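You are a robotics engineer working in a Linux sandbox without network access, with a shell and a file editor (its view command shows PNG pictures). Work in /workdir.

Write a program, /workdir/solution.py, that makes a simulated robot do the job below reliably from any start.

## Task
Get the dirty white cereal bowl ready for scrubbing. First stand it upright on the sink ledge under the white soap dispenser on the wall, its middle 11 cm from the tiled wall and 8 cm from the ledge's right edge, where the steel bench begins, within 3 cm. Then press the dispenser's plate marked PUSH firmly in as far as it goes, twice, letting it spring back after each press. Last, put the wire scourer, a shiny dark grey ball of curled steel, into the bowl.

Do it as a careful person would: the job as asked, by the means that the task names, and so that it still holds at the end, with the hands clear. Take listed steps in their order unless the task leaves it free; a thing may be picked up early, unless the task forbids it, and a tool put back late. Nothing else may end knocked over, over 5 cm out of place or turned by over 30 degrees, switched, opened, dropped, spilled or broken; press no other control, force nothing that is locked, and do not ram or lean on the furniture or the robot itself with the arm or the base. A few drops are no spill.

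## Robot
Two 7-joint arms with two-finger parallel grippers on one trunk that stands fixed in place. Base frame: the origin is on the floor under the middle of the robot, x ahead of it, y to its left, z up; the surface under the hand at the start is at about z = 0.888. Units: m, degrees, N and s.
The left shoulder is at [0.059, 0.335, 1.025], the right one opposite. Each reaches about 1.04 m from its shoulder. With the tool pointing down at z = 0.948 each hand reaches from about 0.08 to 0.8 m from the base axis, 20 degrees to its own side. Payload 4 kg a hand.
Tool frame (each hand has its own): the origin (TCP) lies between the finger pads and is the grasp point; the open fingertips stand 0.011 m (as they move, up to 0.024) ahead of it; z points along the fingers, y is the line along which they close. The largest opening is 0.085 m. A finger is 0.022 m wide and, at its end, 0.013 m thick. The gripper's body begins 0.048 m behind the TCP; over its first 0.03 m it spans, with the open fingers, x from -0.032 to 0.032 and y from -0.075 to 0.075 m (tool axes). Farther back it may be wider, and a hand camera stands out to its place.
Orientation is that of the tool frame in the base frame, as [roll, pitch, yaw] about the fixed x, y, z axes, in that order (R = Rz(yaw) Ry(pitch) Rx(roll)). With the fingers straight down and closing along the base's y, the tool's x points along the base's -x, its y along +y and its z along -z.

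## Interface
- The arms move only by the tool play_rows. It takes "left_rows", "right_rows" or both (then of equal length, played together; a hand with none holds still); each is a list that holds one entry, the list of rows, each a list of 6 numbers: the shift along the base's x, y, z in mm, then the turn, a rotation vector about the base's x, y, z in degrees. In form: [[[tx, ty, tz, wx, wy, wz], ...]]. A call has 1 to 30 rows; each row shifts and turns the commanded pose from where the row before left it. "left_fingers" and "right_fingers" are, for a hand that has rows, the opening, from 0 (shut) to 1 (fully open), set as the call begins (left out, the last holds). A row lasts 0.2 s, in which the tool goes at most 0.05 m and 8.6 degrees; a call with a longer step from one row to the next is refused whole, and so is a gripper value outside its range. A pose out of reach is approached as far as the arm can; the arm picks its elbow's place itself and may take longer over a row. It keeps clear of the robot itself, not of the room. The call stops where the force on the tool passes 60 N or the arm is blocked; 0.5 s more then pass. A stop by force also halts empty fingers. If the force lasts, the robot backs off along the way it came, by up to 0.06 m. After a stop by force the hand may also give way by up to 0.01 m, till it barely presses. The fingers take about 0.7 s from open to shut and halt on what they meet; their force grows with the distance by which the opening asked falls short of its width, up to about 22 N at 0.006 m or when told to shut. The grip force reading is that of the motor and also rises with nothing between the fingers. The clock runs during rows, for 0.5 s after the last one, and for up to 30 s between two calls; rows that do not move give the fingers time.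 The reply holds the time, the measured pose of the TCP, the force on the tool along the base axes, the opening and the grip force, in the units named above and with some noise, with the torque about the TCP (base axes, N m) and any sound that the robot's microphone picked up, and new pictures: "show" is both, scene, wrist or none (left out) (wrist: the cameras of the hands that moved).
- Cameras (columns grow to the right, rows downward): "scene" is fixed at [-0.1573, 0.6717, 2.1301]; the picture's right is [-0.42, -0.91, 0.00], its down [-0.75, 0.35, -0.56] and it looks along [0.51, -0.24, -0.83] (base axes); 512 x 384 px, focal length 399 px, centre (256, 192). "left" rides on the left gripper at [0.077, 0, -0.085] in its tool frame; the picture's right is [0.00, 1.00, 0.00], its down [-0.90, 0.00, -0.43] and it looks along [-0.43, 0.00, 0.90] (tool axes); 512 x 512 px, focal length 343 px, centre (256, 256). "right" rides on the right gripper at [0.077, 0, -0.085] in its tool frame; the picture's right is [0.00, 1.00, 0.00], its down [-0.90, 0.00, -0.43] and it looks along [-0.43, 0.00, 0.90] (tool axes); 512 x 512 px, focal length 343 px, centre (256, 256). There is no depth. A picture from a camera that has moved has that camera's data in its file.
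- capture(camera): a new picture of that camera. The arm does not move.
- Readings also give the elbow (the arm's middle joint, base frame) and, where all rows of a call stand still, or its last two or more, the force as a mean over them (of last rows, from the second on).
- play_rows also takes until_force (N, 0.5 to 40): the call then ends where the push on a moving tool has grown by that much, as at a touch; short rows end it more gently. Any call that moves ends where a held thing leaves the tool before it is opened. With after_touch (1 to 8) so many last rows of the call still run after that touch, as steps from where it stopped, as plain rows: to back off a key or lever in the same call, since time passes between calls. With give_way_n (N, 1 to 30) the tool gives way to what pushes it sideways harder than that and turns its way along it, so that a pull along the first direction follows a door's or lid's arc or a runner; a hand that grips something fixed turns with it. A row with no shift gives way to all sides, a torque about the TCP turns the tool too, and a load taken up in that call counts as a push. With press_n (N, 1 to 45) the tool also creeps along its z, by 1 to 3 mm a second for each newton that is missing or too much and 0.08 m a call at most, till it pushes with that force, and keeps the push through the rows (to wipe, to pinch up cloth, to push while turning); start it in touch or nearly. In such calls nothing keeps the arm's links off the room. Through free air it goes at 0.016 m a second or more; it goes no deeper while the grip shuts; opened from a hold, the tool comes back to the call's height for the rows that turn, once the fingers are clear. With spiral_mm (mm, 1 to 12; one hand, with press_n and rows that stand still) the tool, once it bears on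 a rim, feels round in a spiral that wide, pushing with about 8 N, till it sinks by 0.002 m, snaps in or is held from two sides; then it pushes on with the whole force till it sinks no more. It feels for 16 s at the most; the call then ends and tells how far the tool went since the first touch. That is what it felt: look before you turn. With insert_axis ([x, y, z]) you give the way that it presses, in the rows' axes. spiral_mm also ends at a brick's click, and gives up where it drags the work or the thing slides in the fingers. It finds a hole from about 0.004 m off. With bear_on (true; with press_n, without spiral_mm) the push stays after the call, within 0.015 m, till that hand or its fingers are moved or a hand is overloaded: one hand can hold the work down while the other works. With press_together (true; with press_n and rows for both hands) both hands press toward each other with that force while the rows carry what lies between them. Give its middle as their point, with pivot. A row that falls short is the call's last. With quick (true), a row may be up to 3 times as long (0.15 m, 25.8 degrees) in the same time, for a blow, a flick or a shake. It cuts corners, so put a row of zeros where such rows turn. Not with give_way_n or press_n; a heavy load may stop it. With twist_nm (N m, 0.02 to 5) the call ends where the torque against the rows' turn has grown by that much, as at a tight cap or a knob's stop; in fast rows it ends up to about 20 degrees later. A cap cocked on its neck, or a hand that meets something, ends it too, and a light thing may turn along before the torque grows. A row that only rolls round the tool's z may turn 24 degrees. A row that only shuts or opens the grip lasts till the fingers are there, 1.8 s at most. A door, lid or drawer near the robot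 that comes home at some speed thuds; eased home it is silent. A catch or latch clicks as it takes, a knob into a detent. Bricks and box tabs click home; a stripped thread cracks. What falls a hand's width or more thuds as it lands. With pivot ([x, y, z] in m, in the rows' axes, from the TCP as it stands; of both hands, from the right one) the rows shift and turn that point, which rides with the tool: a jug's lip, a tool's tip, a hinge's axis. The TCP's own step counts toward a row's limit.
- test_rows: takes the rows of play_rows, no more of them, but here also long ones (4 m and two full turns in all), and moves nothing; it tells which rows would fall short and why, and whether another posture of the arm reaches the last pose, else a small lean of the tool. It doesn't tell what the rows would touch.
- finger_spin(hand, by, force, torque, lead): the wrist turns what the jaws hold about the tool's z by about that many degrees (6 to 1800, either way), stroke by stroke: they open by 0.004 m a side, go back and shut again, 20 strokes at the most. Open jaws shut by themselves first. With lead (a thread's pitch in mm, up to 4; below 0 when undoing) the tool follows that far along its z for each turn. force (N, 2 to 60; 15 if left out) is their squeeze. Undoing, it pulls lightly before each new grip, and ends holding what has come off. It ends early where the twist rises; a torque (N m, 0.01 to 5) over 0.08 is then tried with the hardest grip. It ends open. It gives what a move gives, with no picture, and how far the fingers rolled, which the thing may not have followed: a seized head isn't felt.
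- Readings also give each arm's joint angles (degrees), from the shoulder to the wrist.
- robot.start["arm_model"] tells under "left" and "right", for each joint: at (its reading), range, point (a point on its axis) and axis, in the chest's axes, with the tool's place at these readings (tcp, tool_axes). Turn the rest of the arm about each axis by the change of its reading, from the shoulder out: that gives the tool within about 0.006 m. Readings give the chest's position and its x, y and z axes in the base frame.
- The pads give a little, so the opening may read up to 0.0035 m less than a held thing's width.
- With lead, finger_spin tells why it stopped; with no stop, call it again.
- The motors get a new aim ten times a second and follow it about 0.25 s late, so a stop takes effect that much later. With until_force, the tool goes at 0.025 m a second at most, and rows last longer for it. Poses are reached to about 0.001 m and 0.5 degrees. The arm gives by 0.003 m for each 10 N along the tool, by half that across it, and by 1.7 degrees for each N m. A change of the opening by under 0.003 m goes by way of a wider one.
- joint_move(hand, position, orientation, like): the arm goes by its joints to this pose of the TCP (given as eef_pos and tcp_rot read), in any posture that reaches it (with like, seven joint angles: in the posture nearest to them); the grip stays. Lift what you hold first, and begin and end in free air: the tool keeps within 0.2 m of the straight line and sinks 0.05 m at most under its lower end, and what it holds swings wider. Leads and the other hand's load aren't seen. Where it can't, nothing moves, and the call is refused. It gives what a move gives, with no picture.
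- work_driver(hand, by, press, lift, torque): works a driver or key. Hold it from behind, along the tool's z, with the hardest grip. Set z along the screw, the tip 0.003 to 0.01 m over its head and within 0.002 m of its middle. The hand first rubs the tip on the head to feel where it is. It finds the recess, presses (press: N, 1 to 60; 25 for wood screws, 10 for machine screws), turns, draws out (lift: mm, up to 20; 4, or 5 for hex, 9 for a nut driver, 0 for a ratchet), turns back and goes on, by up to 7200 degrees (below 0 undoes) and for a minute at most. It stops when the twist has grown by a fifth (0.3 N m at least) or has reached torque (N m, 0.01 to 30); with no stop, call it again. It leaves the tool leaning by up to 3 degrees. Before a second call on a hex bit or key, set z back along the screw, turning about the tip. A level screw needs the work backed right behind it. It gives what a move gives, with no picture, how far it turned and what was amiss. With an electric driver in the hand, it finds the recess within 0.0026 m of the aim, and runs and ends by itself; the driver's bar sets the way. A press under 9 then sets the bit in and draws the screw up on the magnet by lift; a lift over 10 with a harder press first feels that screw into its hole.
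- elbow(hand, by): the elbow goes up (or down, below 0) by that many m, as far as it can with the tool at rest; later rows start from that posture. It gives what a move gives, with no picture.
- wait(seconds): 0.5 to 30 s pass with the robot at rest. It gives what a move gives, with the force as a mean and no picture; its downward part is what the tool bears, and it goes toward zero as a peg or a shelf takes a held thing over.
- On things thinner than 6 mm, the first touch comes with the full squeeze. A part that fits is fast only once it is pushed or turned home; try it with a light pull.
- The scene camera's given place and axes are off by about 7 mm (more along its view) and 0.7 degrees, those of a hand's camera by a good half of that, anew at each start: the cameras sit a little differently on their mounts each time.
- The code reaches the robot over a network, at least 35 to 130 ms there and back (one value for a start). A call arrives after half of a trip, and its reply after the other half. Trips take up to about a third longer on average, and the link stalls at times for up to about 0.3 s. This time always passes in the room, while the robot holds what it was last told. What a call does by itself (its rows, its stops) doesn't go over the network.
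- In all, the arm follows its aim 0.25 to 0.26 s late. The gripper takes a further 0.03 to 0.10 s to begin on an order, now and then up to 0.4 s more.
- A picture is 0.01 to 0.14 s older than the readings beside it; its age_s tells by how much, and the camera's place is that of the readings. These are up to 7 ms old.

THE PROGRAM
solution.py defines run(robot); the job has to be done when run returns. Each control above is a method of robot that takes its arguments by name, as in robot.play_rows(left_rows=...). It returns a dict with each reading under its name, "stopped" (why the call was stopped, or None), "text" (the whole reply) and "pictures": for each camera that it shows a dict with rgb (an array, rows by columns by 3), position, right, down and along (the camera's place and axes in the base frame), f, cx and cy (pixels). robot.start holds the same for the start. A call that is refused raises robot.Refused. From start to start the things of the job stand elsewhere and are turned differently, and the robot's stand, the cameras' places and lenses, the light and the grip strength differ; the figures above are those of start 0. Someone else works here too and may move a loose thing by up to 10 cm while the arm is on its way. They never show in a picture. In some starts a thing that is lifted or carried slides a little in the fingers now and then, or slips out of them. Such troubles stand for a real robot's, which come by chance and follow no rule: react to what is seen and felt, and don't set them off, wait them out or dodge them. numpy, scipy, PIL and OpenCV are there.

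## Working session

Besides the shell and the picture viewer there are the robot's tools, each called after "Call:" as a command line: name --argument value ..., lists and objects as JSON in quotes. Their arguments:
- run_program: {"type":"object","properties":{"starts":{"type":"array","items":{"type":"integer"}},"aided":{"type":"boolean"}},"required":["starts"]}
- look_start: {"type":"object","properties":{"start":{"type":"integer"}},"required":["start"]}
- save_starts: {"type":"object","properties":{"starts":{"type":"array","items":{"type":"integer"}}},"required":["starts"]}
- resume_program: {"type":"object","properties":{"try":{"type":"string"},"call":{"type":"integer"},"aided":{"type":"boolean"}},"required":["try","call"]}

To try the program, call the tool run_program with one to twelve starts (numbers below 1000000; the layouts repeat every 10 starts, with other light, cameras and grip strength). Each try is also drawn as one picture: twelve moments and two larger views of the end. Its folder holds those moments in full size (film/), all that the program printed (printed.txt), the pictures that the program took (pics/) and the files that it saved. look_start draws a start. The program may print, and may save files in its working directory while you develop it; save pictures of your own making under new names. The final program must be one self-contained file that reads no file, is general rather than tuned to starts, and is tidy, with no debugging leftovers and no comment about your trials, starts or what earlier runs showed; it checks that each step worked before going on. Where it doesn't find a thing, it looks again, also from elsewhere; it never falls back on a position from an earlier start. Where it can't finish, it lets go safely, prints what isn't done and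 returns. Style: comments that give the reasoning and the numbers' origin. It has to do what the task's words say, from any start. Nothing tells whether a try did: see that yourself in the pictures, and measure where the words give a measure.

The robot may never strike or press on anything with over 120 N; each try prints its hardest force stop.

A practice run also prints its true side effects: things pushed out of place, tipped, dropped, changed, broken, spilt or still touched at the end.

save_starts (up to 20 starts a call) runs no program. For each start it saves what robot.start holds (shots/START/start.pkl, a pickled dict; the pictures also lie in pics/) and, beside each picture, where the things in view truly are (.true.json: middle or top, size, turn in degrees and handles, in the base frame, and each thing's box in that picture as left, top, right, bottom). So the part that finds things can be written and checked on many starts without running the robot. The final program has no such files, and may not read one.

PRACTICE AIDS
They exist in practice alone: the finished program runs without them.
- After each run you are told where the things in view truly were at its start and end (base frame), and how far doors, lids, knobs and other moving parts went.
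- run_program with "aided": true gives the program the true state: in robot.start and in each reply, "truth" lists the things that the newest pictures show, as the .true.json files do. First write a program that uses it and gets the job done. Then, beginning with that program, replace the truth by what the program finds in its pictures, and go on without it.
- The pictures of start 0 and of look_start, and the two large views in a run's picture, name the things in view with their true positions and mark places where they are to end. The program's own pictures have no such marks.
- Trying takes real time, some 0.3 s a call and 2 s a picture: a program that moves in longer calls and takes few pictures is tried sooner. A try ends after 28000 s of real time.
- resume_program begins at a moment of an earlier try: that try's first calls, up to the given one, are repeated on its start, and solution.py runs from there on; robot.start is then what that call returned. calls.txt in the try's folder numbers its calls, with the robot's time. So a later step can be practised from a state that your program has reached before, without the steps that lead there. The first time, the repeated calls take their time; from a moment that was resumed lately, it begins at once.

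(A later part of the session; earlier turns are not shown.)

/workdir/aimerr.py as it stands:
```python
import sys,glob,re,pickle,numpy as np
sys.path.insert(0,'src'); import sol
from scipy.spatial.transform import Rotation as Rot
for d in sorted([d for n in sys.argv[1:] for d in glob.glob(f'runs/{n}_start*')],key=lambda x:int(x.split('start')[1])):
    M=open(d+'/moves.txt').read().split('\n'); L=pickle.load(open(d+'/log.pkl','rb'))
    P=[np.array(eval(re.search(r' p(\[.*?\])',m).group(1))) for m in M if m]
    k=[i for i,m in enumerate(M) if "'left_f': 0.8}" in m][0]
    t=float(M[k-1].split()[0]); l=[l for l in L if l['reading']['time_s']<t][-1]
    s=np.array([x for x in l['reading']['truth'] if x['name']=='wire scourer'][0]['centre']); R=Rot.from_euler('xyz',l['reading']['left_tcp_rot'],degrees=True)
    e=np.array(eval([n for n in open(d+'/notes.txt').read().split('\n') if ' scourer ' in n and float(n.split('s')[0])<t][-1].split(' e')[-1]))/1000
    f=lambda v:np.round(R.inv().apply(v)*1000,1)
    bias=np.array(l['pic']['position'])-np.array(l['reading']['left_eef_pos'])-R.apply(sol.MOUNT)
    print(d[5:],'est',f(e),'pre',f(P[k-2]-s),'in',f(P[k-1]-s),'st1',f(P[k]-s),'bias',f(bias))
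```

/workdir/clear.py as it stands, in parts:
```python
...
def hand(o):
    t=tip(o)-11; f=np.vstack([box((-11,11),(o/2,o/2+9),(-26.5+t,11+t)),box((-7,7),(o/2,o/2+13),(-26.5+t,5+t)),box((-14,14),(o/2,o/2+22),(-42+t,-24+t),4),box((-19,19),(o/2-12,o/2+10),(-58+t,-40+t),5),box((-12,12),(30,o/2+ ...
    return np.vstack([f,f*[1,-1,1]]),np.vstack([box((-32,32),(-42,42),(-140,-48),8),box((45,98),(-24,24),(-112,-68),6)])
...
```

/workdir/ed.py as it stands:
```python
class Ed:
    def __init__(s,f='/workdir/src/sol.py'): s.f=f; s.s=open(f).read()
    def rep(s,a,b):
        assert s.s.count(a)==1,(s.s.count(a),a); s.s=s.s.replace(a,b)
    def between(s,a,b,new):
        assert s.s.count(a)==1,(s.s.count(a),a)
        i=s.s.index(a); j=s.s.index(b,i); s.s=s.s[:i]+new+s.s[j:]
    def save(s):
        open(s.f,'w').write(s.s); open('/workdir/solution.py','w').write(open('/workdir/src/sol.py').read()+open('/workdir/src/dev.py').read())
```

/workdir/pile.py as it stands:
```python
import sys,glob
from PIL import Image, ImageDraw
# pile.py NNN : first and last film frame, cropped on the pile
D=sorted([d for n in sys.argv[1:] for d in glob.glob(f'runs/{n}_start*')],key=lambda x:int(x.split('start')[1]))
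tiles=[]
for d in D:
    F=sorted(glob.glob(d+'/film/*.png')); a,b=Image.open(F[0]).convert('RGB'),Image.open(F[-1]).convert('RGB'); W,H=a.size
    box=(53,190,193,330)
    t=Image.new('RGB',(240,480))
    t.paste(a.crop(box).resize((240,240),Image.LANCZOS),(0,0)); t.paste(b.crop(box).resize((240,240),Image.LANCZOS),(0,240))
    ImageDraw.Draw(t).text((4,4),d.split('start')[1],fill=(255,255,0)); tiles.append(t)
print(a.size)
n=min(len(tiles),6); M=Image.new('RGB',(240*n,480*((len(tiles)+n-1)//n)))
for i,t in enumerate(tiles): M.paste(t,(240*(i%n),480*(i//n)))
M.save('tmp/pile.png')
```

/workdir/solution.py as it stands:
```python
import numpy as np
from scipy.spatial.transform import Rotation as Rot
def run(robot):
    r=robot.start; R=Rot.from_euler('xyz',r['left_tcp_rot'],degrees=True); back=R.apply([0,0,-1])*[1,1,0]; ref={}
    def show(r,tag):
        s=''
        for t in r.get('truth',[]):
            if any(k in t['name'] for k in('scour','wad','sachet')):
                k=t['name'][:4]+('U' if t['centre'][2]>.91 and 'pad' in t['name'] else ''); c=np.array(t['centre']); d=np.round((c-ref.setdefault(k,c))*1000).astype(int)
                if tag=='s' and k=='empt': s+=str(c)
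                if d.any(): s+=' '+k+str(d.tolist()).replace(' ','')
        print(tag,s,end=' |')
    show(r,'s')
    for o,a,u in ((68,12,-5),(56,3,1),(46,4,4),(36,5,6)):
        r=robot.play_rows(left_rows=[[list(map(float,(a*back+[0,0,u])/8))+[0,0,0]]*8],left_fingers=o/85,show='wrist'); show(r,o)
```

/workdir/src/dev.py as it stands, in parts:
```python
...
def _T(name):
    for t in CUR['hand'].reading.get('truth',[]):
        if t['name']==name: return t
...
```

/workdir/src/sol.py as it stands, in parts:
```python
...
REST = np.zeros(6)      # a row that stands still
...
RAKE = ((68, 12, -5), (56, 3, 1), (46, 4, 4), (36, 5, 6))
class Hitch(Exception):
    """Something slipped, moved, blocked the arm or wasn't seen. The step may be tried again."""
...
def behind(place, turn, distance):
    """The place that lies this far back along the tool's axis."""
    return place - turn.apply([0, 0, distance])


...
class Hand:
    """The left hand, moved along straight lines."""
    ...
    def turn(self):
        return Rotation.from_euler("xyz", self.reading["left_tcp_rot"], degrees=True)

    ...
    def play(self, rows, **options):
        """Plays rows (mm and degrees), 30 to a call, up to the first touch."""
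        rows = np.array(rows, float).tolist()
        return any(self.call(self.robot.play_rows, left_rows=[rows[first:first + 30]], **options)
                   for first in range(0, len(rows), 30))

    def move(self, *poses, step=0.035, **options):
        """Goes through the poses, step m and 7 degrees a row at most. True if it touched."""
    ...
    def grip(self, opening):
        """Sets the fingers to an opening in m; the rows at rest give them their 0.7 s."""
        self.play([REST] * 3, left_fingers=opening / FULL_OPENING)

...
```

```bash
cd /workdir && python - <<'E'
from ed import Ed
e=Ed()
e.rep('''        if hand.move((ball + offset, turn), step=0.004, until_force=6):
            self.blocked.append(turn.apply([0, 1, 0]))
            raise Hitch("a finger met something beside the scourer")
''','''        # The outstretched arm arrives up to 3 mm off. A last short step takes that error out.
        for distance in (0.006, 0):
            if hand.move((behind(ball + offset, turn, distance), turn), step=0.004, until_force=6):
                self.blocked.append(turn.apply([0, 1, 0]))
                raise Hitch("a finger met something beside the scourer")
''')
e.rep('''        # The TCP stops 8 mm short of the ball's middle: deep enough for a firm hold.
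        short = turn.apply([0, 0, -0.008])''','''        # The TCP stops 9 mm short of the ball's middle: just deep enough for a firm hold.
        short = turn.apply([0, 0, -0.009])''')
e.rep("the ball's outline lies 4 mm nearer","the ball's outline lies 2 mm nearer")
e.rep("turn.apply([0, 0.004, 0]), RAKE","turn.apply([0, 0.002, 0]), RAKE")
e.save()
E
```

```text
(no output)
```

Call:
run_program --starts '[70,71,72,73,74,75,76,77]' --aided true

```text
start 70: the program ran to its end; ended at 154 s after 74 calls; force stops 0; side effects: none; picture: runs/029_start70/film.png
truly, at the start (base frame, m): cereal bowl middle [0.38, 0.395, 0.914], turned -90.0 degrees; sink ledge top [0.54, 0.395, 0.88], turned -90.0 degrees; dish soap dispenser push pad middle [0.802, 0.36, 1.172], slid to -0.0 (shut 0.0, open 0.012); wire scourer middle [0.77, 1.032, 0.905]; dish brush middle [0.528, -0.33, 0.908], turned 86.0 degrees; teaspoon middle [0.48, -0.435, 0.895], turned -88.0 degrees; ramekin middle [0.595, -0.1, 0.935], turned -90.0 degrees; sponge middle [0.69, -0.25, 0.904]; spoon middle [0.48, 0.02, 0.897], turned -86.0 degrees; dinner plate middle [0.71, -0.48, 0.9], turned -90.0 degrees; top drawer middle [0.354, -0.542, 0.732], slid to 0.0 (shut 0.0, open 0.42)
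truly, at the end (base frame, m): cereal bowl middle [0.794, 0.371, 0.914], turned -60.0 degrees; sink ledge top [0.54, 0.395, 0.88], turned -90.0 degrees; dish soap dispenser push pad middle [0.802, 0.36, 1.172], slid to -0.0 (shut 0.0, open 0.012); wire scourer middle [0.793, 0.362, 0.911]; dish brush middle [0.528, -0.33, 0.908], turned 86.0 degrees; teaspoon middle [0.48, -0.435, 0.895], turned -88.0 degrees; mug middle [0.595, 0.16, 0.959], turned 60.0 degrees; spray trigger middle [0.834, 0.583, 1.112], turned to -0.0 degrees (shut 0.0, open 20.0); spray head middle [0.83, 0.607, 1.023], turned -80.0 degrees; ramekin middle [0.595, -0.1, 0.935], turned -90.0 degrees; sponge middle [0.69, -0.25, 0.904]; tap lever middle [0.75, 0.688, 0.979], turned to 0.0 degrees (shut 0.0, open 38.0); spoon middle [0.48, 0.02, 0.897], turned -86.0 degrees; spray bottle middle [0.826, 0.628, 0.998], turned -80.0 degrees; tap spout middle [0.729, 0.77, 1.199], turned to 0.0 degrees (shut -55.0, open 55.0); dish rack middle [0.675, 0.04, 0.951], turned -90.0 degrees
truly, parts that move: dish soap dispenser push pad slides from 0 (shut) to 12 (open) mm: -0 at the start, -0 to 12 on the way, -0 at the end; top drawer slides from 0 (shut) to 420 (open) mm: 0 at the start, 0 to 0 on the way, 0 at the end; spray trigger turns from 0 (shut) to 20 (open) degrees: -0 at the start, -0 to -0 on the way, -0 at the end; tap spout turns from -55 (shut) to 55 (open) degrees: 0 at the start, 0 to 0 on the way, 0 at the end; tap lever turns from 0 (shut) to 38 (open) degrees: 0 at the start, 0 to 0 on the way, 0 at the end; tap heat knob turns from 0 (shut) to 60 (open) degrees: -0 at the start, -0 to -0 on the way, -0 at the end; cream cleaner flip lid turns from 0 (shut) to 165 (open) degrees: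 150 at the start, 150 to 150 on the way, 150 at the end
Done.
cpu 20 sim 154.3

start 71: the program ran to its end; ended at 160 s after 74 calls; force stops 0; side effects: none; picture: runs/029_start71/film.png
truly, at the start (base frame, m): cereal bowl middle [0.348, 0.353, 0.914], turned -178.0 degrees; sink ledge top [0.54, 0.345, 0.88], turned -90.0 degrees; dish soap dispenser push pad middle [0.802, 0.31, 1.172], slid to -0.0 (shut 0.0, open 0.012); wire scourer middle [0.77, 0.982, 0.905]; dish brush middle [0.528, -0.38, 0.908], turned 86.0 degrees; teaspoon middle [0.48, -0.485, 0.895], turned -88.0 degrees; ramekin middle [0.595, -0.15, 0.935], turned -90.0 degrees; spoon middle [0.48, -0.03, 0.897], turned -86.0 degrees; sponge middle [0.69, -0.3, 0.904]
truly, at the end (base frame, m): cereal bowl middle [0.792, 0.322, 0.914], turned -129.0 degrees; sink ledge top [0.54, 0.345, 0.88], turned -90.0 degrees; dish soap dispenser push pad middle [0.802, 0.31, 1.172], slid to -0.0 (shut 0.0, open 0.012); wire scourer middle [0.79, 0.312, 0.911]; dish brush middle [0.528, -0.38, 0.908], turned 86.0 degrees; teaspoon middle [0.48, -0.485, 0.895], turned -88.0 degrees; mug middle [0.595, 0.11, 0.959], turned 60.0 degrees; ramekin middle [0.595, -0.15, 0.935], turned -90.0 degrees; spray trigger middle [0.834, 0.533, 1.112], turned to -0.0 degrees (shut 0.0, open 20.0); spray head middle [0.83, 0.557, 1.023], turned -80.0 degrees; spoon middle [0.48, -0.03, 0.897], turned -86.0 degrees; sponge middle [0.69, -0.3, 0.904]; tap lever middle [0.75, 0.638, 0.979], turned to 0.0 degrees (shut 0.0, open 38.0); spray bottle middle [0.826, 0.578, 0.998], turned -80.0 degrees; tap spout middle [0.729, 0.72, 1.199], turned to 0.0 degrees (shut -55.0, open 55.0);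 dish rack middle [0.675, -0.01, 0.951], turned -90.0 degrees
truly, parts that move: dish soap dispenser push pad slides from 0 (shut) to 12 (open) mm: -0 at the start, -0 to 12 on the way, -0 at the end; spray trigger turns from 0 (shut) to 20 (open) degrees: -0 at the start, -0 to -0 on the way, -0 at the end; tap spout turns from -55 (shut) to 55 (open) degrees: 0 at the start, 0 to 0 on the way, 0 at the end; tap lever turns from 0 (shut) to 38 (open) degrees: 0 at the start, 0 to 0 on the way, 0 at the end; tap heat knob turns from 0 (shut) to 60 (open) degrees: -0 at the start, -0 to -0 on the way, -0 at the end; cream cleaner flip lid turns from 0 (shut) to 165 (open) degrees: 150 at the start, 150 to 150 on the way, 150 at the end
Done.
cpu 20 sim 159.9

start 72: the program ran to its end; ended at 155 s after 73 calls; force stops 0; side effects: none; picture: runs/029_start72/film.png
truly, at the start (base frame, m): cereal bowl middle [0.355, 0.273, 0.914], turned 179.0 degrees; sink ledge top [0.59, 0.295, 0.88], turned -90.0 degrees; dish soap dispenser push pad middle [0.852, 0.26, 1.172], slid to -0.0 (shut 0.0, open 0.012); wire scourer middle [0.82, 0.932, 0.905]; dish brush middle [0.578, -0.43, 0.908], turned 86.0 degrees; teaspoon middle [0.53, -0.535, 0.895], turned -88.0 degrees; spoon middle [0.53, -0.08, 0.897], turned -86.0 degrees; ramekin middle [0.645, -0.2, 0.935], turned -90.0 degrees; sponge middle [0.74, -0.35, 0.904]
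truly, at the end (base frame, m): cereal bowl middle [0.844, 0.276, 0.914], turned -112.0 degrees; sink ledge top [0.59, 0.295, 0.88], turned -90.0 degrees; dish soap dispenser push pad middle [0.852, 0.26, 1.172], slid to -0.0 (shut 0.0, open 0.012); wire scourer middle [0.843, 0.266, 0.911]; dish brush middle [0.578, -0.43, 0.908], turned 86.0 degrees; mug middle [0.645, 0.06, 0.959], turned 60.0 degrees; spray trigger middle [0.884, 0.483, 1.112], turned to -0.0 degrees (shut 0.0, open 20.0); teaspoon middle [0.53, -0.535, 0.895], turned -88.0 degrees; spoon middle [0.53, -0.08, 0.897], turned -86.0 degrees; ramekin middle [0.645, -0.2, 0.935], turned -90.0 degrees; spray head middle [0.88, 0.507, 1.023], turned -80.0 degrees; tap lever middle [0.8, 0.588, 0.979], turned to 0.0 degrees (shut 0.0, open 38.0); spray bottle middle [0.876, 0.528, 0.998], turned -80.0 degrees; tap spout middle [0.779, 0.67, 1.199], turned to 0.0 degrees (shut -55.0, open 55.0); sponge middle [0.74, -0.35, 0.904]; dish rack middle [0.725, -0.06, 0.951], turned -90.0 degrees
truly, parts that move: dish soap dispenser push pad slides from 0 (shut) to 12 (open) mm: -0 at the start, -0 to 12 on the way, -0 at the end; spray trigger turns from 0 (shut) to 20 (open) degrees: -0 at the start, -0 to -0 on the way, -0 at the end; tap spout turns from -55 (shut) to 55 (open) degrees: 0 at the start, 0 to 0 on the way, 0 at the end; tap lever turns from 0 (shut) to 38 (open) degrees: 0 at the start, 0 to 0 on the way, 0 at the end; tap heat knob turns from 0 (shut) to 60 (open) degrees: -0 at the start, -0 to -0 on the way, -0 at the end; cream cleaner flip lid turns from 0 (shut) to 165 (open) degrees: 150 at the start, 150 to 150 on the way, 150 at the end
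Done.
cpu 20 sim 154.6

start 73: the program ran to its end; ended at 156 s after 74 calls; force stops 0; side effects: none; picture: runs/029_start73/film.png
truly, at the start (base frame, m): cereal bowl middle [0.356, 0.345, 0.914], turned -90.0 degrees; sink ledge top [0.54, 0.345, 0.88], turned -90.0 degrees; dish soap dispenser push pad middle [0.802, 0.31, 1.172], slid to -0.0 (shut 0.0, open 0.012); wire scourer middle [0.77, 0.982, 0.905]; dish brush middle [0.528, -0.38, 0.908], turned 86.0 degrees; teaspoon middle [0.48, -0.485, 0.895], turned -88.0 degrees; ramekin middle [0.595, -0.15, 0.935], turned -90.0 degrees; spoon middle [0.48, -0.03, 0.897], turned -86.0 degrees; sponge middle [0.69, -0.3, 0.904]
truly, at the end (base frame, m): cereal bowl middle [0.786, 0.323, 0.914], turned -40.0 degrees; sink ledge top [0.54, 0.345, 0.88], turned -90.0 degrees; dish soap dispenser push pad middle [0.802, 0.31, 1.172], slid to -0.0 (shut 0.0, open 0.012); wire scourer middle [0.786, 0.31, 0.912]; dish brush middle [0.528, -0.38, 0.908], turned 86.0 degrees; teaspoon middle [0.48, -0.485, 0.895], turned -88.0 degrees; mug middle [0.595, 0.11, 0.959], turned 60.0 degrees; ramekin middle [0.595, -0.15, 0.935], turned -90.0 degrees; spray trigger middle [0.834, 0.533, 1.112], turned to -0.0 degrees (shut 0.0, open 20.0); spray head middle [0.83, 0.557, 1.023], turned -80.0 degrees; spoon middle [0.48, -0.03, 0.897], turned -86.0 degrees; sponge middle [0.69, -0.3, 0.904]; tap lever middle [0.75, 0.638, 0.979], turned to 0.0 degrees (shut 0.0, open 38.0); spray bottle middle [0.826, 0.578, 0.998], turned -80.0 degrees; tap spout middle [0.729, 0.72, 1.199], turned to 0.0 degrees (shut -55.0, open 55.0); dish rack middle [0.675, -0.01, 0.951], turned -90.0 degrees
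truly, parts that move: dish soap dispenser push pad slides from 0 (shut) to 12 (open) mm: -0 at the start, -0 to 12 on the way, -0 at the end; spray trigger turns from 0 (shut) to 20 (open) degrees: -0 at the start, -0 to -0 on the way, -0 at the end; tap spout turns from -55 (shut) to 55 (open) degrees: 0 at the start, 0 to 0 on the way, 0 at the end; tap lever turns from 0 (shut) to 38 (open) degrees: 0 at the start, 0 to 0 on the way, 0 at the end; tap heat knob turns from 0 (shut) to 60 (open) degrees: -0 at the start, -0 to -0 on the way, -0 at the end; cream cleaner flip lid turns from 0 (shut) to 165 (open) degrees: 150 at the start, 150 to 150 on the way, 150 at the end
Done.
cpu 19 sim 156.4

start 74: the program ran to its end; ended at 161 s after 74 calls; force stops 0; side effects: none; picture: runs/029_start74/film.png
truly, at the start (base frame, m): cereal bowl middle [0.371, 0.345, 0.914], turned -90.0 degrees; sink ledge top [0.54, 0.345, 0.88], turned -90.0 degrees; dish soap dispenser push pad middle [0.802, 0.31, 1.172], slid to -0.0 (shut 0.0, open 0.012); wire scourer middle [0.77, 0.982, 0.905]; dish brush middle [0.528, -0.38, 0.908], turned 86.0 degrees; teaspoon middle [0.48, -0.485, 0.895], turned -88.0 degrees; ramekin middle [0.595, -0.15, 0.935], turned -90.0 degrees; spoon middle [0.48, -0.03, 0.897], turned -86.0 degrees; sponge middle [0.69, -0.3, 0.904]
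truly, at the end (base frame, m): cereal bowl middle [0.792, 0.322, 0.914], turned -40.0 degrees; sink ledge top [0.54, 0.345, 0.88], turned -90.0 degrees; dish soap dispenser push pad middle [0.802, 0.31, 1.172], slid to -0.0 (shut 0.0, open 0.012); wire scourer middle [0.79, 0.311, 0.912]; dish brush middle [0.528, -0.38, 0.908], turned 86.0 degrees; teaspoon middle [0.48, -0.485, 0.895], turned -88.0 degrees; mug middle [0.595, 0.11, 0.959], turned 60.0 degrees; ramekin middle [0.595, -0.15, 0.935], turned -90.0 degrees; spray trigger middle [0.834, 0.533, 1.112], turned to -0.0 degrees (shut 0.0, open 20.0); spray head middle [0.83, 0.557, 1.023], turned -80.0 degrees; spoon middle [0.48, -0.03, 0.897], turned -86.0 degrees; sponge middle [0.69, -0.3, 0.904]; tap lever middle [0.75, 0.638, 0.979], turned to 0.0 degrees (shut 0.0, open 38.0); spray bottle middle [0.826, 0.578, 0.998], turned -80.0 degrees; tap spout middle [0.729, 0.72, 1.199], turned to 0.0 degrees (shut -55.0, open 55.0); dish rack middle [0.675, -0.01, 0.951], turned -90.0 degrees
truly, parts that move: dish soap dispenser push pad slides from 0 (shut) to 12 (open) mm: -0 at the start, -0 to 12 on the way, -0 at the end; spray trigger turns from 0 (shut) to 20 (open) degrees: -0 at the start, -0 to -0 on the way, -0 at the end; tap spout turns from -55 (shut) to 55 (open) degrees: 0 at the start, 0 to 0 on the way, 0 at the end; tap lever turns from 0 (shut) to 38 (open) degrees: 0 at the start, 0 to 0 on the way, 0 at the end; tap heat knob turns from 0 (shut) to 60 (open) degrees: -0 at the start, -0 to -0 on the way, -0 at the end; cream cleaner flip lid turns from 0 (shut) to 165 (open) degrees: 150 at the start, 150 to 150 on the way, 150 at the end
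Done.
cpu 20 sim 161.3

start 75: the program ran to its end; ended at 166 s after 81 calls; force stops 0; side effects: none; picture: runs/029_start75/film.png
truly, at the start (base frame, m): cereal bowl middle [0.4, 0.345, 0.914], turned -90.0 degrees; sink ledge top [0.59, 0.345, 0.88], turned -90.0 degrees; dish soap dispenser push pad middle [0.852, 0.31, 1.172], slid to -0.0 (shut 0.0, open 0.012); wire scourer middle [0.82, 0.982, 0.905]; dish brush middle [0.578, -0.38, 0.908], turned 86.0 degrees; teaspoon middle [0.53, -0.485, 0.895], turned -88.0 degrees; ramekin middle [0.645, -0.15, 0.935], turned -90.0 degrees; spoon middle [0.53, -0.03, 0.897], turned -86.0 degrees; sponge middle [0.74, -0.3, 0.904]
truly, at the end (base frame, m): cereal bowl middle [0.847, 0.324, 0.914], turned -41.0 degrees; sink ledge top [0.59, 0.345, 0.88], turned -90.0 degrees; dish soap dispenser push pad middle [0.852, 0.31, 1.172], slid to -0.0 (shut 0.0, open 0.012); wire scourer middle [0.845, 0.315, 0.91]; dish brush middle [0.578, -0.38, 0.908], turned 86.0 degrees; mug middle [0.645, 0.11, 0.959], turned 60.0 degrees; teaspoon middle [0.53, -0.485, 0.895], turned -88.0 degrees; spray trigger middle [0.884, 0.533, 1.112], turned to -0.0 degrees (shut 0.0, open 20.0); spray head middle [0.88, 0.557, 1.023], turned -80.0 degrees; ramekin middle [0.645, -0.15, 0.935], turned -90.0 degrees; spoon middle [0.53, -0.03, 0.897], turned -86.0 degrees; tap lever middle [0.8, 0.638, 0.979], turned to 0.0 degrees (shut 0.0, open 38.0); spray bottle middle [0.876, 0.578, 0.998], turned -80.0 degrees; tap spout middle [0.779, 0.72, 1.199], turned to 0.0 degrees (shut -55.0, open 55.0); sponge middle [0.74, -0.3, 0.904]; dish rack middle [0.725, -0.01, 0.951], turned -90.0 degrees
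truly, parts that move: dish soap dispenser push pad slides from 0 (shut) to 12 (open) mm: -0 at the start, -0 to 12 on the way, -0 at the end; spray trigger turns from 0 (shut) to 20 (open) degrees: -0 at the start, -0 to -0 on the way, -0 at the end; tap spout turns from -55 (shut) to 55 (open) degrees: 0 at the start, 0 to 0 on the way, 0 at the end; tap lever turns from 0 (shut) to 38 (open) degrees: 0 at the start, 0 to 0 on the way, 0 at the end; tap heat knob turns from 0 (shut) to 60 (open) degrees: -0 at the start, -0 to -0 on the way, -0 at the end; cream cleaner flip lid turns from 0 (shut) to 165 (open) degrees: 150 at the start, 150 to 150 on the way, 150 at the end
Hitch: the bowl is no longer where it was.
Done.
cpu 22 sim 165.5

start 76: the program ran to its end; ended at 168 s after 81 calls; force stops 0; side effects: none; picture: runs/029_start76/film.png
truly, at the start (base frame, m): cereal bowl middle [0.437, 0.345, 0.914], turned 178.0 degrees; dish soap dispenser push pad middle [0.802, 0.31, 1.172], slid to -0.0 (shut 0.0, open 0.012); wire scourer middle [0.77, 0.982, 0.905]; dish brush middle [0.528, -0.38, 0.908], turned 86.0 degrees; teaspoon middle [0.48, -0.485, 0.895], turned -88.0 degrees; ramekin middle [0.595, -0.15, 0.935], turned -90.0 degrees; spoon middle [0.48, -0.03, 0.897], turned -86.0 degrees; sponge middle [0.69, -0.3, 0.904]
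truly, at the end (base frame, m): cereal bowl middle [0.791, 0.321, 0.914], turned -121.0 degrees; sink ledge top [0.54, 0.345, 0.88], turned -90.0 degrees; dish soap dispenser push pad middle [0.802, 0.31, 1.172], slid to -0.0 (shut 0.0, open 0.012); wire scourer middle [0.789, 0.312, 0.911]; dish brush middle [0.528, -0.38, 0.908], turned 86.0 degrees; teaspoon middle [0.48, -0.485, 0.895], turned -88.0 degrees; mug middle [0.595, 0.11, 0.959], turned 60.0 degrees; ramekin middle [0.595, -0.15, 0.935], turned -90.0 degrees; spray trigger middle [0.834, 0.533, 1.112], turned to -0.0 degrees (shut 0.0, open 20.0); spray head middle [0.83, 0.557, 1.023], turned -80.0 degrees; spoon middle [0.48, -0.03, 0.897], turned -86.0 degrees; sponge middle [0.69, -0.3, 0.904]; tap lever middle [0.75, 0.638, 0.979], turned to 0.0 degrees (shut 0.0, open 38.0); spray bottle middle [0.826, 0.578, 0.998], turned -80.0 degrees; tap spout middle [0.729, 0.72, 1.199], turned to 0.0 degrees (shut -55.0, open 55.0); dish rack middle [0.675, -0.01, 0.951], turned -90.0 degrees
truly, parts that move: dish soap dispenser push pad slides from 0 (shut) to 12 (open) mm: -0 at the start, -0 to 12 on the way, -0 at the end; spray trigger turns from 0 (shut) to 20 (open) degrees: -0 at the start, -0 to -0 on the way, -0 at the end; tap spout turns from -55 (shut) to 55 (open) degrees: 0 at the start, 0 to 0 on the way, 0 at the end; tap lever turns from 0 (shut) to 38 (open) degrees: 0 at the start, 0 to 0 on the way, 0 at the end; cream cleaner flip lid turns from 0 (shut) to 165 (open) degrees: 150 at the start, 150 to 150 on the way, 150 at the end; tap heat knob turns from 0 (shut) to 60 (open) degrees: -0 at the start, -0 to -0 on the way, -0 at the end
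Hitch: the bowl is no longer where it was.
Done.
cpu 21 sim 167.9

start 77: the program ran to its end; ended at 164 s after 74 calls; force stops 0; side effects: none; picture: runs/029_start77/film.png
truly, at the start (base frame, m): cereal bowl middle [0.545, 0.345, 0.914], turned -90.0 degrees; sink ledge top [0.54, 0.345, 0.88], turned -90.0 degrees; dish soap dispenser push pad middle [0.802, 0.31, 1.172], slid to -0.0 (shut 0.0, open 0.012); wire scourer middle [0.77, 0.982, 0.905]; dish brush middle [0.528, -0.38, 0.908], turned 86.0 degrees; teaspoon middle [0.48, -0.485, 0.895], turned -88.0 degrees; ramekin middle [0.595, -0.15, 0.935], turned -90.0 degrees; spoon middle [0.48, -0.03, 0.897], turned -86.0 degrees; sponge middle [0.69, -0.3, 0.904]
truly, at the end (base frame, m): cereal bowl middle [0.792, 0.318, 0.914], turned -90.0 degrees; sink ledge top [0.54, 0.345, 0.88], turned -90.0 degrees; dish soap dispenser push pad middle [0.802, 0.31, 1.172], slid to -0.0 (shut 0.0, open 0.012); wire scourer middle [0.79, 0.307, 0.911]; dish brush middle [0.528, -0.38, 0.908], turned 86.0 degrees; teaspoon middle [0.48, -0.485, 0.895], turned -88.0 degrees; mug middle [0.595, 0.11, 0.959], turned 60.0 degrees; ramekin middle [0.595, -0.15, 0.935], turned -90.0 degrees; spray trigger middle [0.834, 0.533, 1.112], turned to -0.0 degrees (shut 0.0, open 20.0); spray head middle [0.83, 0.557, 1.023], turned -80.0 degrees; spoon middle [0.48, -0.03, 0.897], turned -86.0 degrees; sponge middle [0.69, -0.3, 0.904]; tap lever middle [0.75, 0.638, 0.979], turned to 0.0 degrees (shut 0.0, open 38.0); spray bottle middle [0.826, 0.578, 0.998], turned -80.0 degrees; dish rack middle [0.675, -0.01, 0.951], turned -90.0 degrees; tap spout middle [0.729, 0.72, 1.199],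 turned to 0.0 degrees (shut -55.0, open 55.0)
truly, parts that move: dish soap dispenser push pad slides from 0 (shut) to 12 (open) mm: -0 at the start, -0 to 12 on the way, -0 at the end; spray trigger turns from 0 (shut) to 20 (open) degrees: -0 at the start, -0 to -0 on the way, -0 at the end; tap spout turns from -55 (shut) to 55 (open) degrees: 0 at the start, 0 to 0 on the way, 0 at the end; tap lever turns from 0 (shut) to 38 (open) degrees: 0 at the start, 0 to 0 on the way, 0 at the end; tap heat knob turns from 0 (shut) to 60 (open) degrees: -0 at the start, -0 to -0 on the way, -0 at the end; cream cleaner flip lid turns from 0 (shut) to 165 (open) degrees: 150 at the start, 150 to 150 on the way, 150 at the end
Done.
cpu 21 sim 163.8
```

```bash
cd /workdir && python aimerr.py 029; python pile.py 029
```

```text
029_start70 est [ 3.2 -3.2 -3.9] pre [  3.   -1.8 -18.2] in [  2.6  -1.3 -12.3] st1 [  0.7 -10.4 -19.2] bias [0.8 0.3 0.8]
029_start71 est [ 1.3 -2.6 -3. ] pre [  0.7   0.7 -16.4] in [  1.6  -0.3 -13.1] st1 [ -0.9  -9.  -17.1] bias [ 1.1 -0.6  0.3]
029_start72 est [ 2.7 -2.9 -3.1] pre [  2.8  -1.5 -17.1] in [  2.3  -1.2 -11.6] st1 [ -1.6  -8.9 -17.4] bias [1.1 0.  0.4]
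029_start73 est [ 1.2 -2.6 -3. ] pre [  1.2   0.5 -18.5] in [  1.2  -0.4 -12.3] st1 [ -2.4  -9.  -17.4] bias [-1.6  1.3  1.4]
029_start74 est [ 0.7 -2.  -2.4] pre [  1.   -0.  -17.1] in [  0.7  -0.3 -11.8] st1 [ -1.8  -8.3 -16.4] bias [-0.3  0.7  1.3]
029_start75 est [ 3.1 -3.1 -4.1] pre [  3.2  -2.3 -19.8] in [  2.7  -1.3 -12.9] st1 [  0.4  -9.7 -19. ] bias [-0.7 -0.6 -0.5]
029_start76 est [ 2.6 -3.  -3.1] pre [  2.4  -1.  -17.6] in [  2.4  -0.6 -12.9] st1 [  0.1  -9.4 -18.3] bias [-1.  -0.4 -0.3]
029_start77 est [ 2.9 -2.2 -2. ] pre [  2.7  -0.7 -16.1] in [  2.2  -0.9 -10.8] st1 [  0.3  -9.6 -17.1] bias [-0.4 -0.9 -0.9]
(640, 400)
```

View /workdir/tmp/pile.png

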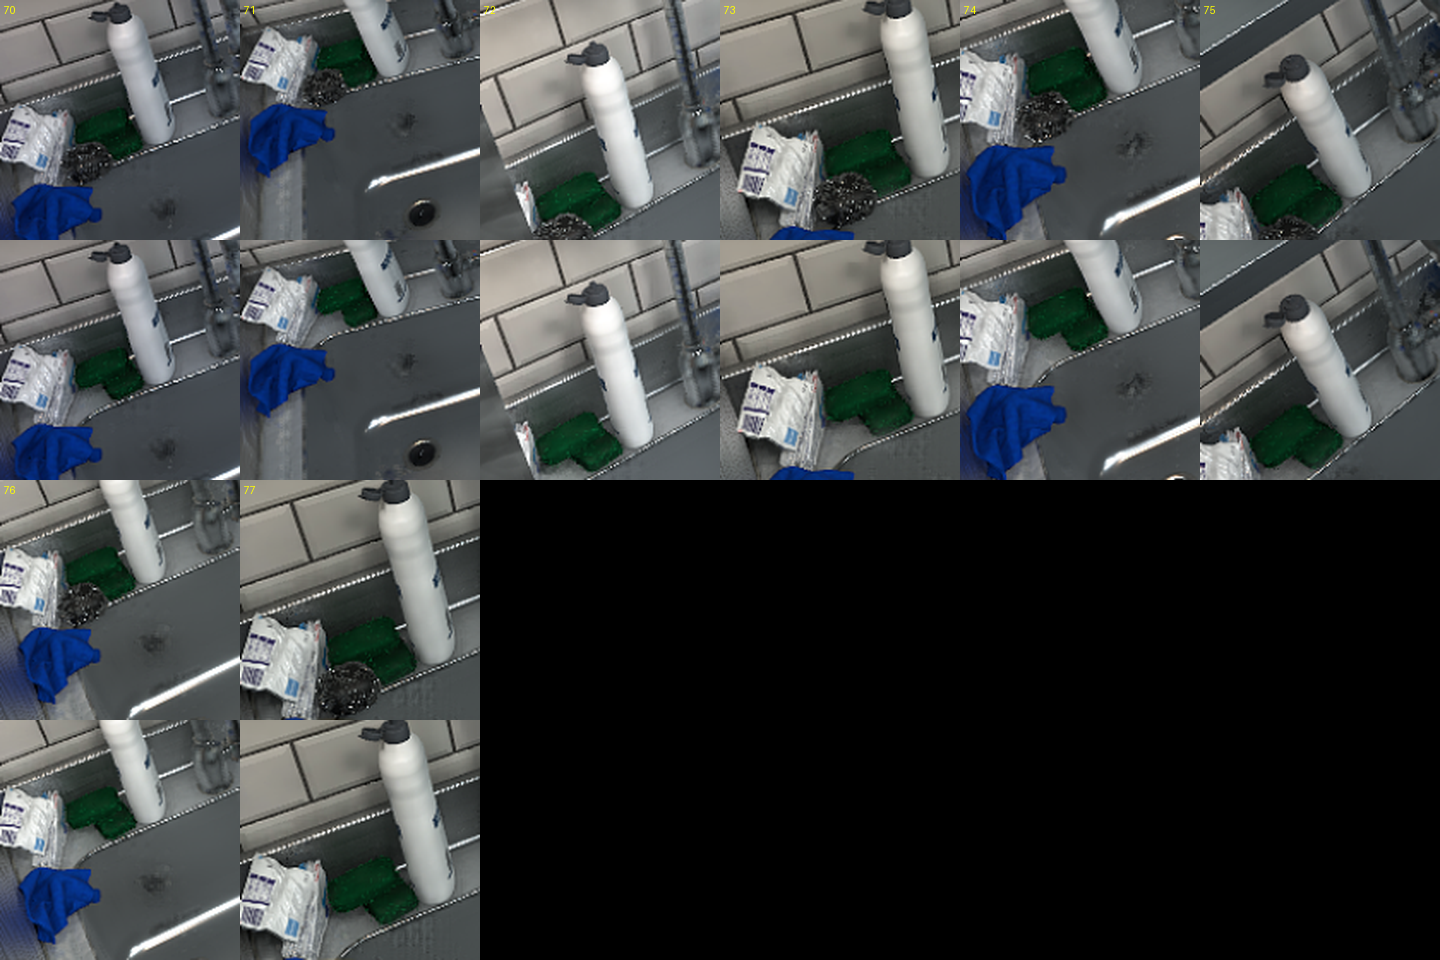

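```bash
cd /workdir; cat src/drop.py
```

```text
# ---- dev: drop the scourer on purpose, once
DROPS={0.38:('A',None),0.348:('B',(0.27,0.62,1.02,40,34,-76)),0.355:('C',(0.40,0.47,1.02,40,34,-76)),0.356:('D',(0.36,0.25,1.035,20,44,-20)),0.371:('E',(0.33,0.13,1.04,10,48,0)),0.4:('F',(0.28,0.085,1.118,0,45,0)),0.437:('G',(0.21,0.085,1.06,0,48,0)),0.545:('H',(0.38,0.36,1.03,30,40,-40))}
_deliver=Job.deliver_scourer; _find=find_scourer
def _dl(self):
    if 'dropped' in CUR: return _deliver(self)
    CUR['dropped']=1; h=self.hand; x=[t for t in h.robot.start['truth'] if t['name']=='cereal bowl'][0]['centre'][0]
    k,p=DROPS.get(round(x,3),('A',None))
    if p:
        if k!='B': self.withdraw()
        h.move((self.room.point(*p[:3]),aim(self.room.yaw+p[3],*p[4:])))
    h.grip(.08)
    if k in 'ABC': h.play([np.r_[-h.turn.apply([0,0,30]),0,0,0]]*2)
    h.grip(0); raise Hitch('dropped at '+k)
Job.deliver_scourer=_dl
def find_scourer(view,room):
    b=_find(view,room); t=_T('wire scourer')
    if t and 'dropped' in CUR:
        c=np.array(t['centre']); px=view.project(c)
        if 'told' not in CUR: CUR['told']=1; print('lies at',np.round(room.measure(c),3))
        if CHEAT and (b is None or np.linalg.norm(b-c)>.03) and (px>40).all() and px[0]<470 and px[1]<330: print('(truth)',end=' '); return c
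    return b
```

```bash
cd /workdir && cat > src/drop2.py <<'E'

# ---- dev: let the bowl go in mid carry, once (or loosen it so that it sags)
_move=Hand.move
def _mv(self,*poses,**o):
    if len(poses)==5 and 'bowl_dropped' not in CUR:
        CUR['bowl_dropped']=1; x=round([t for t in self.robot.start['truth'] if t['name']=='cereal bowl'][0]['centre'][0],3)
        _move(self,*poses[:2],**o)
        self.play([REST],left_fingers={0.38:.25,0.348:.16}.get(x,.19)); self.grip(0)
        b=_T('cereal bowl'); print('after release',self.opening,b and b['centre'],b and b['top_z'])
        return _move(self,*poses[2:],**o)
    return _move(self,*poses,**o)
Hand.move=_mv
E
(cat src/sol.py src/dev.py; echo CHEAT=0; cat src/drop.py src/drop2.py | sed "s/0.38:('A',None)/0.38:('C',(0.40,0.47,1.02,40,34,-76))/") > solution.py; python -c "import solution"
```

```text
(no output)
```

Call:
run_program --starts '[80,81,84]' --aided true

```text
start 80: the program crashed; ended at 53 s after 25 calls; force stops 0; side effects: bowl is still touched; picture: runs/030_start80/film.png
truly, at the start (base frame, m): cereal bowl middle [0.38, 0.395, 0.914], turned -90.0 degrees; sink ledge top [0.54, 0.395, 0.88], turned -90.0 degrees; dish soap dispenser push pad middle [0.802, 0.36, 1.172], slid to -0.0 (shut 0.0, open 0.012); wire scourer middle [0.77, 1.032, 0.905]; dish brush middle [0.528, -0.33, 0.908], turned 86.0 degrees; teaspoon middle [0.48, -0.435, 0.895], turned -88.0 degrees; ramekin middle [0.595, -0.1, 0.935], turned -90.0 degrees; sponge middle [0.69, -0.25, 0.904]; spoon middle [0.48, 0.02, 0.897], turned -86.0 degrees; dinner plate middle [0.71, -0.48, 0.9], turned -90.0 degrees; top drawer middle [0.354, -0.542, 0.732], slid to 0.0 (shut 0.0, open 0.42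)
truly, at the end (base frame, m): cereal bowl middle [0.51, 0.362, 0.932], turned -81.0 degrees; sink ledge top [0.54, 0.395, 0.88], turned -90.0 degrees; dish soap dispenser push pad middle [0.802, 0.36, 1.172], slid to -0.0 (shut 0.0, open 0.012); wire scourer middle [0.77, 1.032, 0.905]; dish brush middle [0.528, -0.33, 0.908], turned 86.0 degrees; teaspoon middle [0.48, -0.435, 0.895], turned -88.0 degrees; mug middle [0.595, 0.16, 0.959], turned 60.0 degrees; ramekin middle [0.595, -0.1, 0.935], turned -90.0 degrees; sponge middle [0.69, -0.25, 0.904]; spoon middle [0.48, 0.02, 0.897], turned -86.0 degrees; tap lever middle [0.75, 0.688, 0.979], turned to 0.0 degrees (shut 0.0, open 38.0); dish rack middle [0.675, 0.04, 0.951], turned -90.0 degrees; dinner plate middle [0.71, -0.48, 0.9], turned -90.0 degrees; spray bottle middle [0.826, 0.628, 0.998], turned -80.0 degrees; top drawer middle [0.354, -0.542, 0.732], slid to 0.0 (shut 0.0, open 0.42)
truly, parts that move: dish soap dispenser push pad slides from 0 (shut) to 12 (open) mm: -0 at the start, -0 to -0 on the way, -0 at the end; top drawer slides from 0 (shut) to 420 (open) mm: 0 at the start, 0 to 0 on the way, 0 at the end; spray trigger turns from 0 (shut) to 20 (open) degrees: -0 at the start, -0 to -0 on the way, -0 at the end; tap spout turns from -55 (shut) to 55 (open) degrees: 0 at the start, 0 to 0 on the way, 0 at the end; tap lever turns from 0 (shut) to 38 (open) degrees: 0 at the start, 0 to 0 on the way, 0 at the end
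Hitch: the bowl is no longer where it was.
cpu 14 sim 53.2
Traceback (most recent call last):
  File "solution.py", line 903, in run
    try: _run(robot)
         ~~~~^^^^^^^
  File "solution.py", line 864, in run
    job.attempt(step)
    ~~~~~~~~~~~^^^^^^
  File "solution.py", line 593, in attempt
    return step()
  File "solution.py", line 672, in place_bowl
    self.carry_bowl(self.pick_bowl())
    ~~~~~~~~~~~~~~~^^^^^^^^^^^^^^^^^^
  File "solution.py", line 656, in carry_bowl
    hand.move(*[self.rim_grip(line + share * (goal - line) + lift, side + share * (last_side - side))
    ~~~~~~~~~^^^^^^^^^^^^^^^^^^^^^^^^^^^^^^^^^^^^^^^^^^^^^^^^^^^^^^^^^^^^^^^^^^^^^^^^^^^^^^^^^^^^^^^^
  File "solution.py", line 938, in _mv
    b=_T('cereal bowl'); print('after release',self.opening,b and b['centre'],b and b['top_z'])
                                                                                    ~^^^^^^^^^
KeyError: 'top_z'

start 81: the program crashed; ended at 45 s after 18 calls; force stops 0; side effects: bowl is still touched; picture: runs/030_start81/film.png
truly, at the start (base frame, m): cereal bowl middle [0.348, 0.353, 0.914], turned -178.0 degrees; sink ledge top [0.54, 0.345, 0.88], turned -90.0 degrees; dish soap dispenser push pad middle [0.802, 0.31, 1.172], slid to -0.0 (shut 0.0, open 0.012); wire scourer middle [0.77, 0.982, 0.905]; dish brush middle [0.528, -0.38, 0.908], turned 86.0 degrees; teaspoon middle [0.48, -0.485, 0.895], turned -88.0 degrees; ramekin middle [0.595, -0.15, 0.935], turned -90.0 degrees; spoon middle [0.48, -0.03, 0.897], turned -86.0 degrees; sponge middle [0.69, -0.3, 0.904]
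truly, at the end (base frame, m): cereal bowl middle [0.464, 0.323, 0.935], turned -165.0 degrees; dish soap dispenser push pad middle [0.802, 0.31, 1.172], slid to -0.0 (shut 0.0, open 0.012); wire scourer middle [0.77, 0.982, 0.905]; dish brush middle [0.528, -0.38, 0.908], turned 86.0 degrees; teaspoon middle [0.48, -0.485, 0.895], turned -88.0 degrees; mug middle [0.595, 0.11, 0.959], turned 60.0 degrees; ramekin middle [0.595, -0.15, 0.935], turned -90.0 degrees; spoon middle [0.48, -0.03, 0.897], turned -86.0 degrees; sponge middle [0.69, -0.3, 0.904]; tap lever middle [0.75, 0.638, 0.979], turned to 0.0 degrees (shut 0.0, open 38.0)
truly, parts that move: dish soap dispenser push pad slides from 0 (shut) to 12 (open) mm: -0 at the start, -0 to -0 on the way, -0 at the end; spray trigger turns from 0 (shut) to 20 (open) degrees: -0 at the start, -0 to -0 on the way, -0 at the end; tap spout turns from -55 (shut) to 55 (open) degrees: 0 at the start, 0 to 0 on the way, 0 at the end; tap lever turns from 0 (shut) to 38 (open) degrees: 0 at the start, 0 to 0 on the way, 0 at the end
cpu 13 sim 44.5
Traceback (most recent call last):
  File "solution.py", line 903, in run
    try: _run(robot)
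         ~~~~^^^^^^^
  File "solution.py", line 864, in run
    job.attempt(step)
    ~~~~~~~~~~~^^^^^^
  File "solution.py", line 593, in attempt
    return step()
  File "solution.py", line 672, in place_bowl
    self.carry_bowl(self.pick_bowl())
    ~~~~~~~~~~~~~~~^^^^^^^^^^^^^^^^^^
  File "solution.py", line 656, in carry_bowl
    hand.move(*[self.rim_grip(line + share * (goal - line) + lift, side + share * (last_side - side))
    ~~~~~~~~~^^^^^^^^^^^^^^^^^^^^^^^^^^^^^^^^^^^^^^^^^^^^^^^^^^^^^^^^^^^^^^^^^^^^^^^^^^^^^^^^^^^^^^^^
  File "solution.py", line 938, in _mv
    b=_T('cereal bowl'); print('after release',self.opening,b and b['centre'],b and b['top_z'])
                                                                                    ~^^^^^^^^^
KeyError: 'top_z'

start 84: the program crashed; ended at 43 s after 18 calls; force stops 0; side effects: bowl is still touched; picture: runs/030_start84/film.png
truly, at the start (base frame, m): cereal bowl middle [0.371, 0.345, 0.914], turned -90.0 degrees; sink ledge top [0.54, 0.345, 0.88], turned -90.0 degrees; dish soap dispenser push pad middle [0.802, 0.31, 1.172], slid to -0.0 (shut 0.0, open 0.012); wire scourer middle [0.77, 0.982, 0.905]; dish brush middle [0.528, -0.38, 0.908], turned 86.0 degrees; teaspoon middle [0.48, -0.485, 0.895], turned -88.0 degrees; ramekin middle [0.595, -0.15, 0.935], turned -90.0 degrees; spoon middle [0.48, -0.03, 0.897], turned -86.0 degrees; sponge middle [0.69, -0.3, 0.904]
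truly, at the end (base frame, m): cereal bowl middle [0.478, 0.328, 0.936], turned -78.0 degrees; dish soap dispenser push pad middle [0.802, 0.31, 1.172], slid to -0.0 (shut 0.0, open 0.012); wire scourer middle [0.77, 0.982, 0.905]; dish brush middle [0.528, -0.38, 0.908], turned 86.0 degrees; teaspoon middle [0.48, -0.485, 0.895], turned -88.0 degrees; mug middle [0.595, 0.11, 0.959], turned 60.0 degrees; ramekin middle [0.595, -0.15, 0.935], turned -90.0 degrees; spoon middle [0.48, -0.03, 0.897], turned -86.0 degrees; sponge middle [0.69, -0.3, 0.904]; tap lever middle [0.75, 0.638, 0.979], turned to 0.0 degrees (shut 0.0, open 38.0); spray bottle middle [0.826, 0.578, 0.998], turned -80.0 degrees
truly, parts that move: dish soap dispenser push pad slides from 0 (shut) to 12 (open) mm: -0 at the start, -0 to -0 on the way, -0 at the end; spray trigger turns from 0 (shut) to 20 (open) degrees: -0 at the start, -0 to -0 on the way, -0 at the end; tap spout turns from -55 (shut) to 55 (open) degrees: 0 at the start, 0 to 0 on the way, 0 at the end; tap lever turns from 0 (shut) to 38 (open) degrees: 0 at the start, 0 to 0 on the way, 0 at the end
cpu 11 sim 42.8
Traceback (most recent call last):
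  File "solution.py", line 903, in run
    try: _run(robot)
         ~~~~^^^^^^^
  File "solution.py", line 864, in run
    job.attempt(step)
    ~~~~~~~~~~~^^^^^^
  File "solution.py", line 593, in attempt
    return step()
  File "solution.py", line 672, in place_bowl
    self.carry_bowl(self.pick_bowl())
    ~~~~~~~~~~~~~~~^^^^^^^^^^^^^^^^^^
  File "solution.py", line 656, in carry_bowl
    hand.move(*[self.rim_grip(line + share * (goal - line) + lift, side + share * (last_side - side))
    ~~~~~~~~~^^^^^^^^^^^^^^^^^^^^^^^^^^^^^^^^^^^^^^^^^^^^^^^^^^^^^^^^^^^^^^^^^^^^^^^^^^^^^^^^^^^^^^^^
  File "solution.py", line 938, in _mv
    b=_T('cereal bowl'); print('after release',self.opening,b and b['centre'],b and b['top_z'])
                                                                                    ~^^^^^^^^^
KeyError: 'top_z'
```

```bash
cd /workdir && sed -i "s/,b and b\['top_z'\]//; s/{0.38:.25,0.348:.16}.get(x,.19))/{0.38:.5,0.348:.3}.get(x,.42)); self.play([REST]*3)/" src/drop2.py && (cat src/sol.py src/dev.py; echo CHEAT=0; cat src/drop.py src/drop2.py | sed "s/0.38:('A',None)/0.38:('C',(0.40,0.47,1.02,40,34,-76))/") > solution.py; tail -12 solution.py; python -c "import solution"
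```

```text
# ---- dev: let the bowl go in mid carry, once (or loosen it so that it sags)
_move=Hand.move
def _mv(self,*poses,**o):
    if len(poses)==5 and 'bowl_dropped' not in CUR:
        CUR['bowl_dropped']=1; x=round([t for t in self.robot.start['truth'] if t['name']=='cereal bowl'][0]['centre'][0],3)
        _move(self,*poses[:2],**o)
        self.play([REST],left_fingers={0.38:.5,0.348:.3}.get(x,.42)); self.play([REST]*3); self.grip(0)
        b=_T('cereal bowl'); print('after release',self.opening,b and b['centre'])
        return _move(self,*poses[2:],**o)
    return _move(self,*poses,**o)
Hand.move=_mv
```

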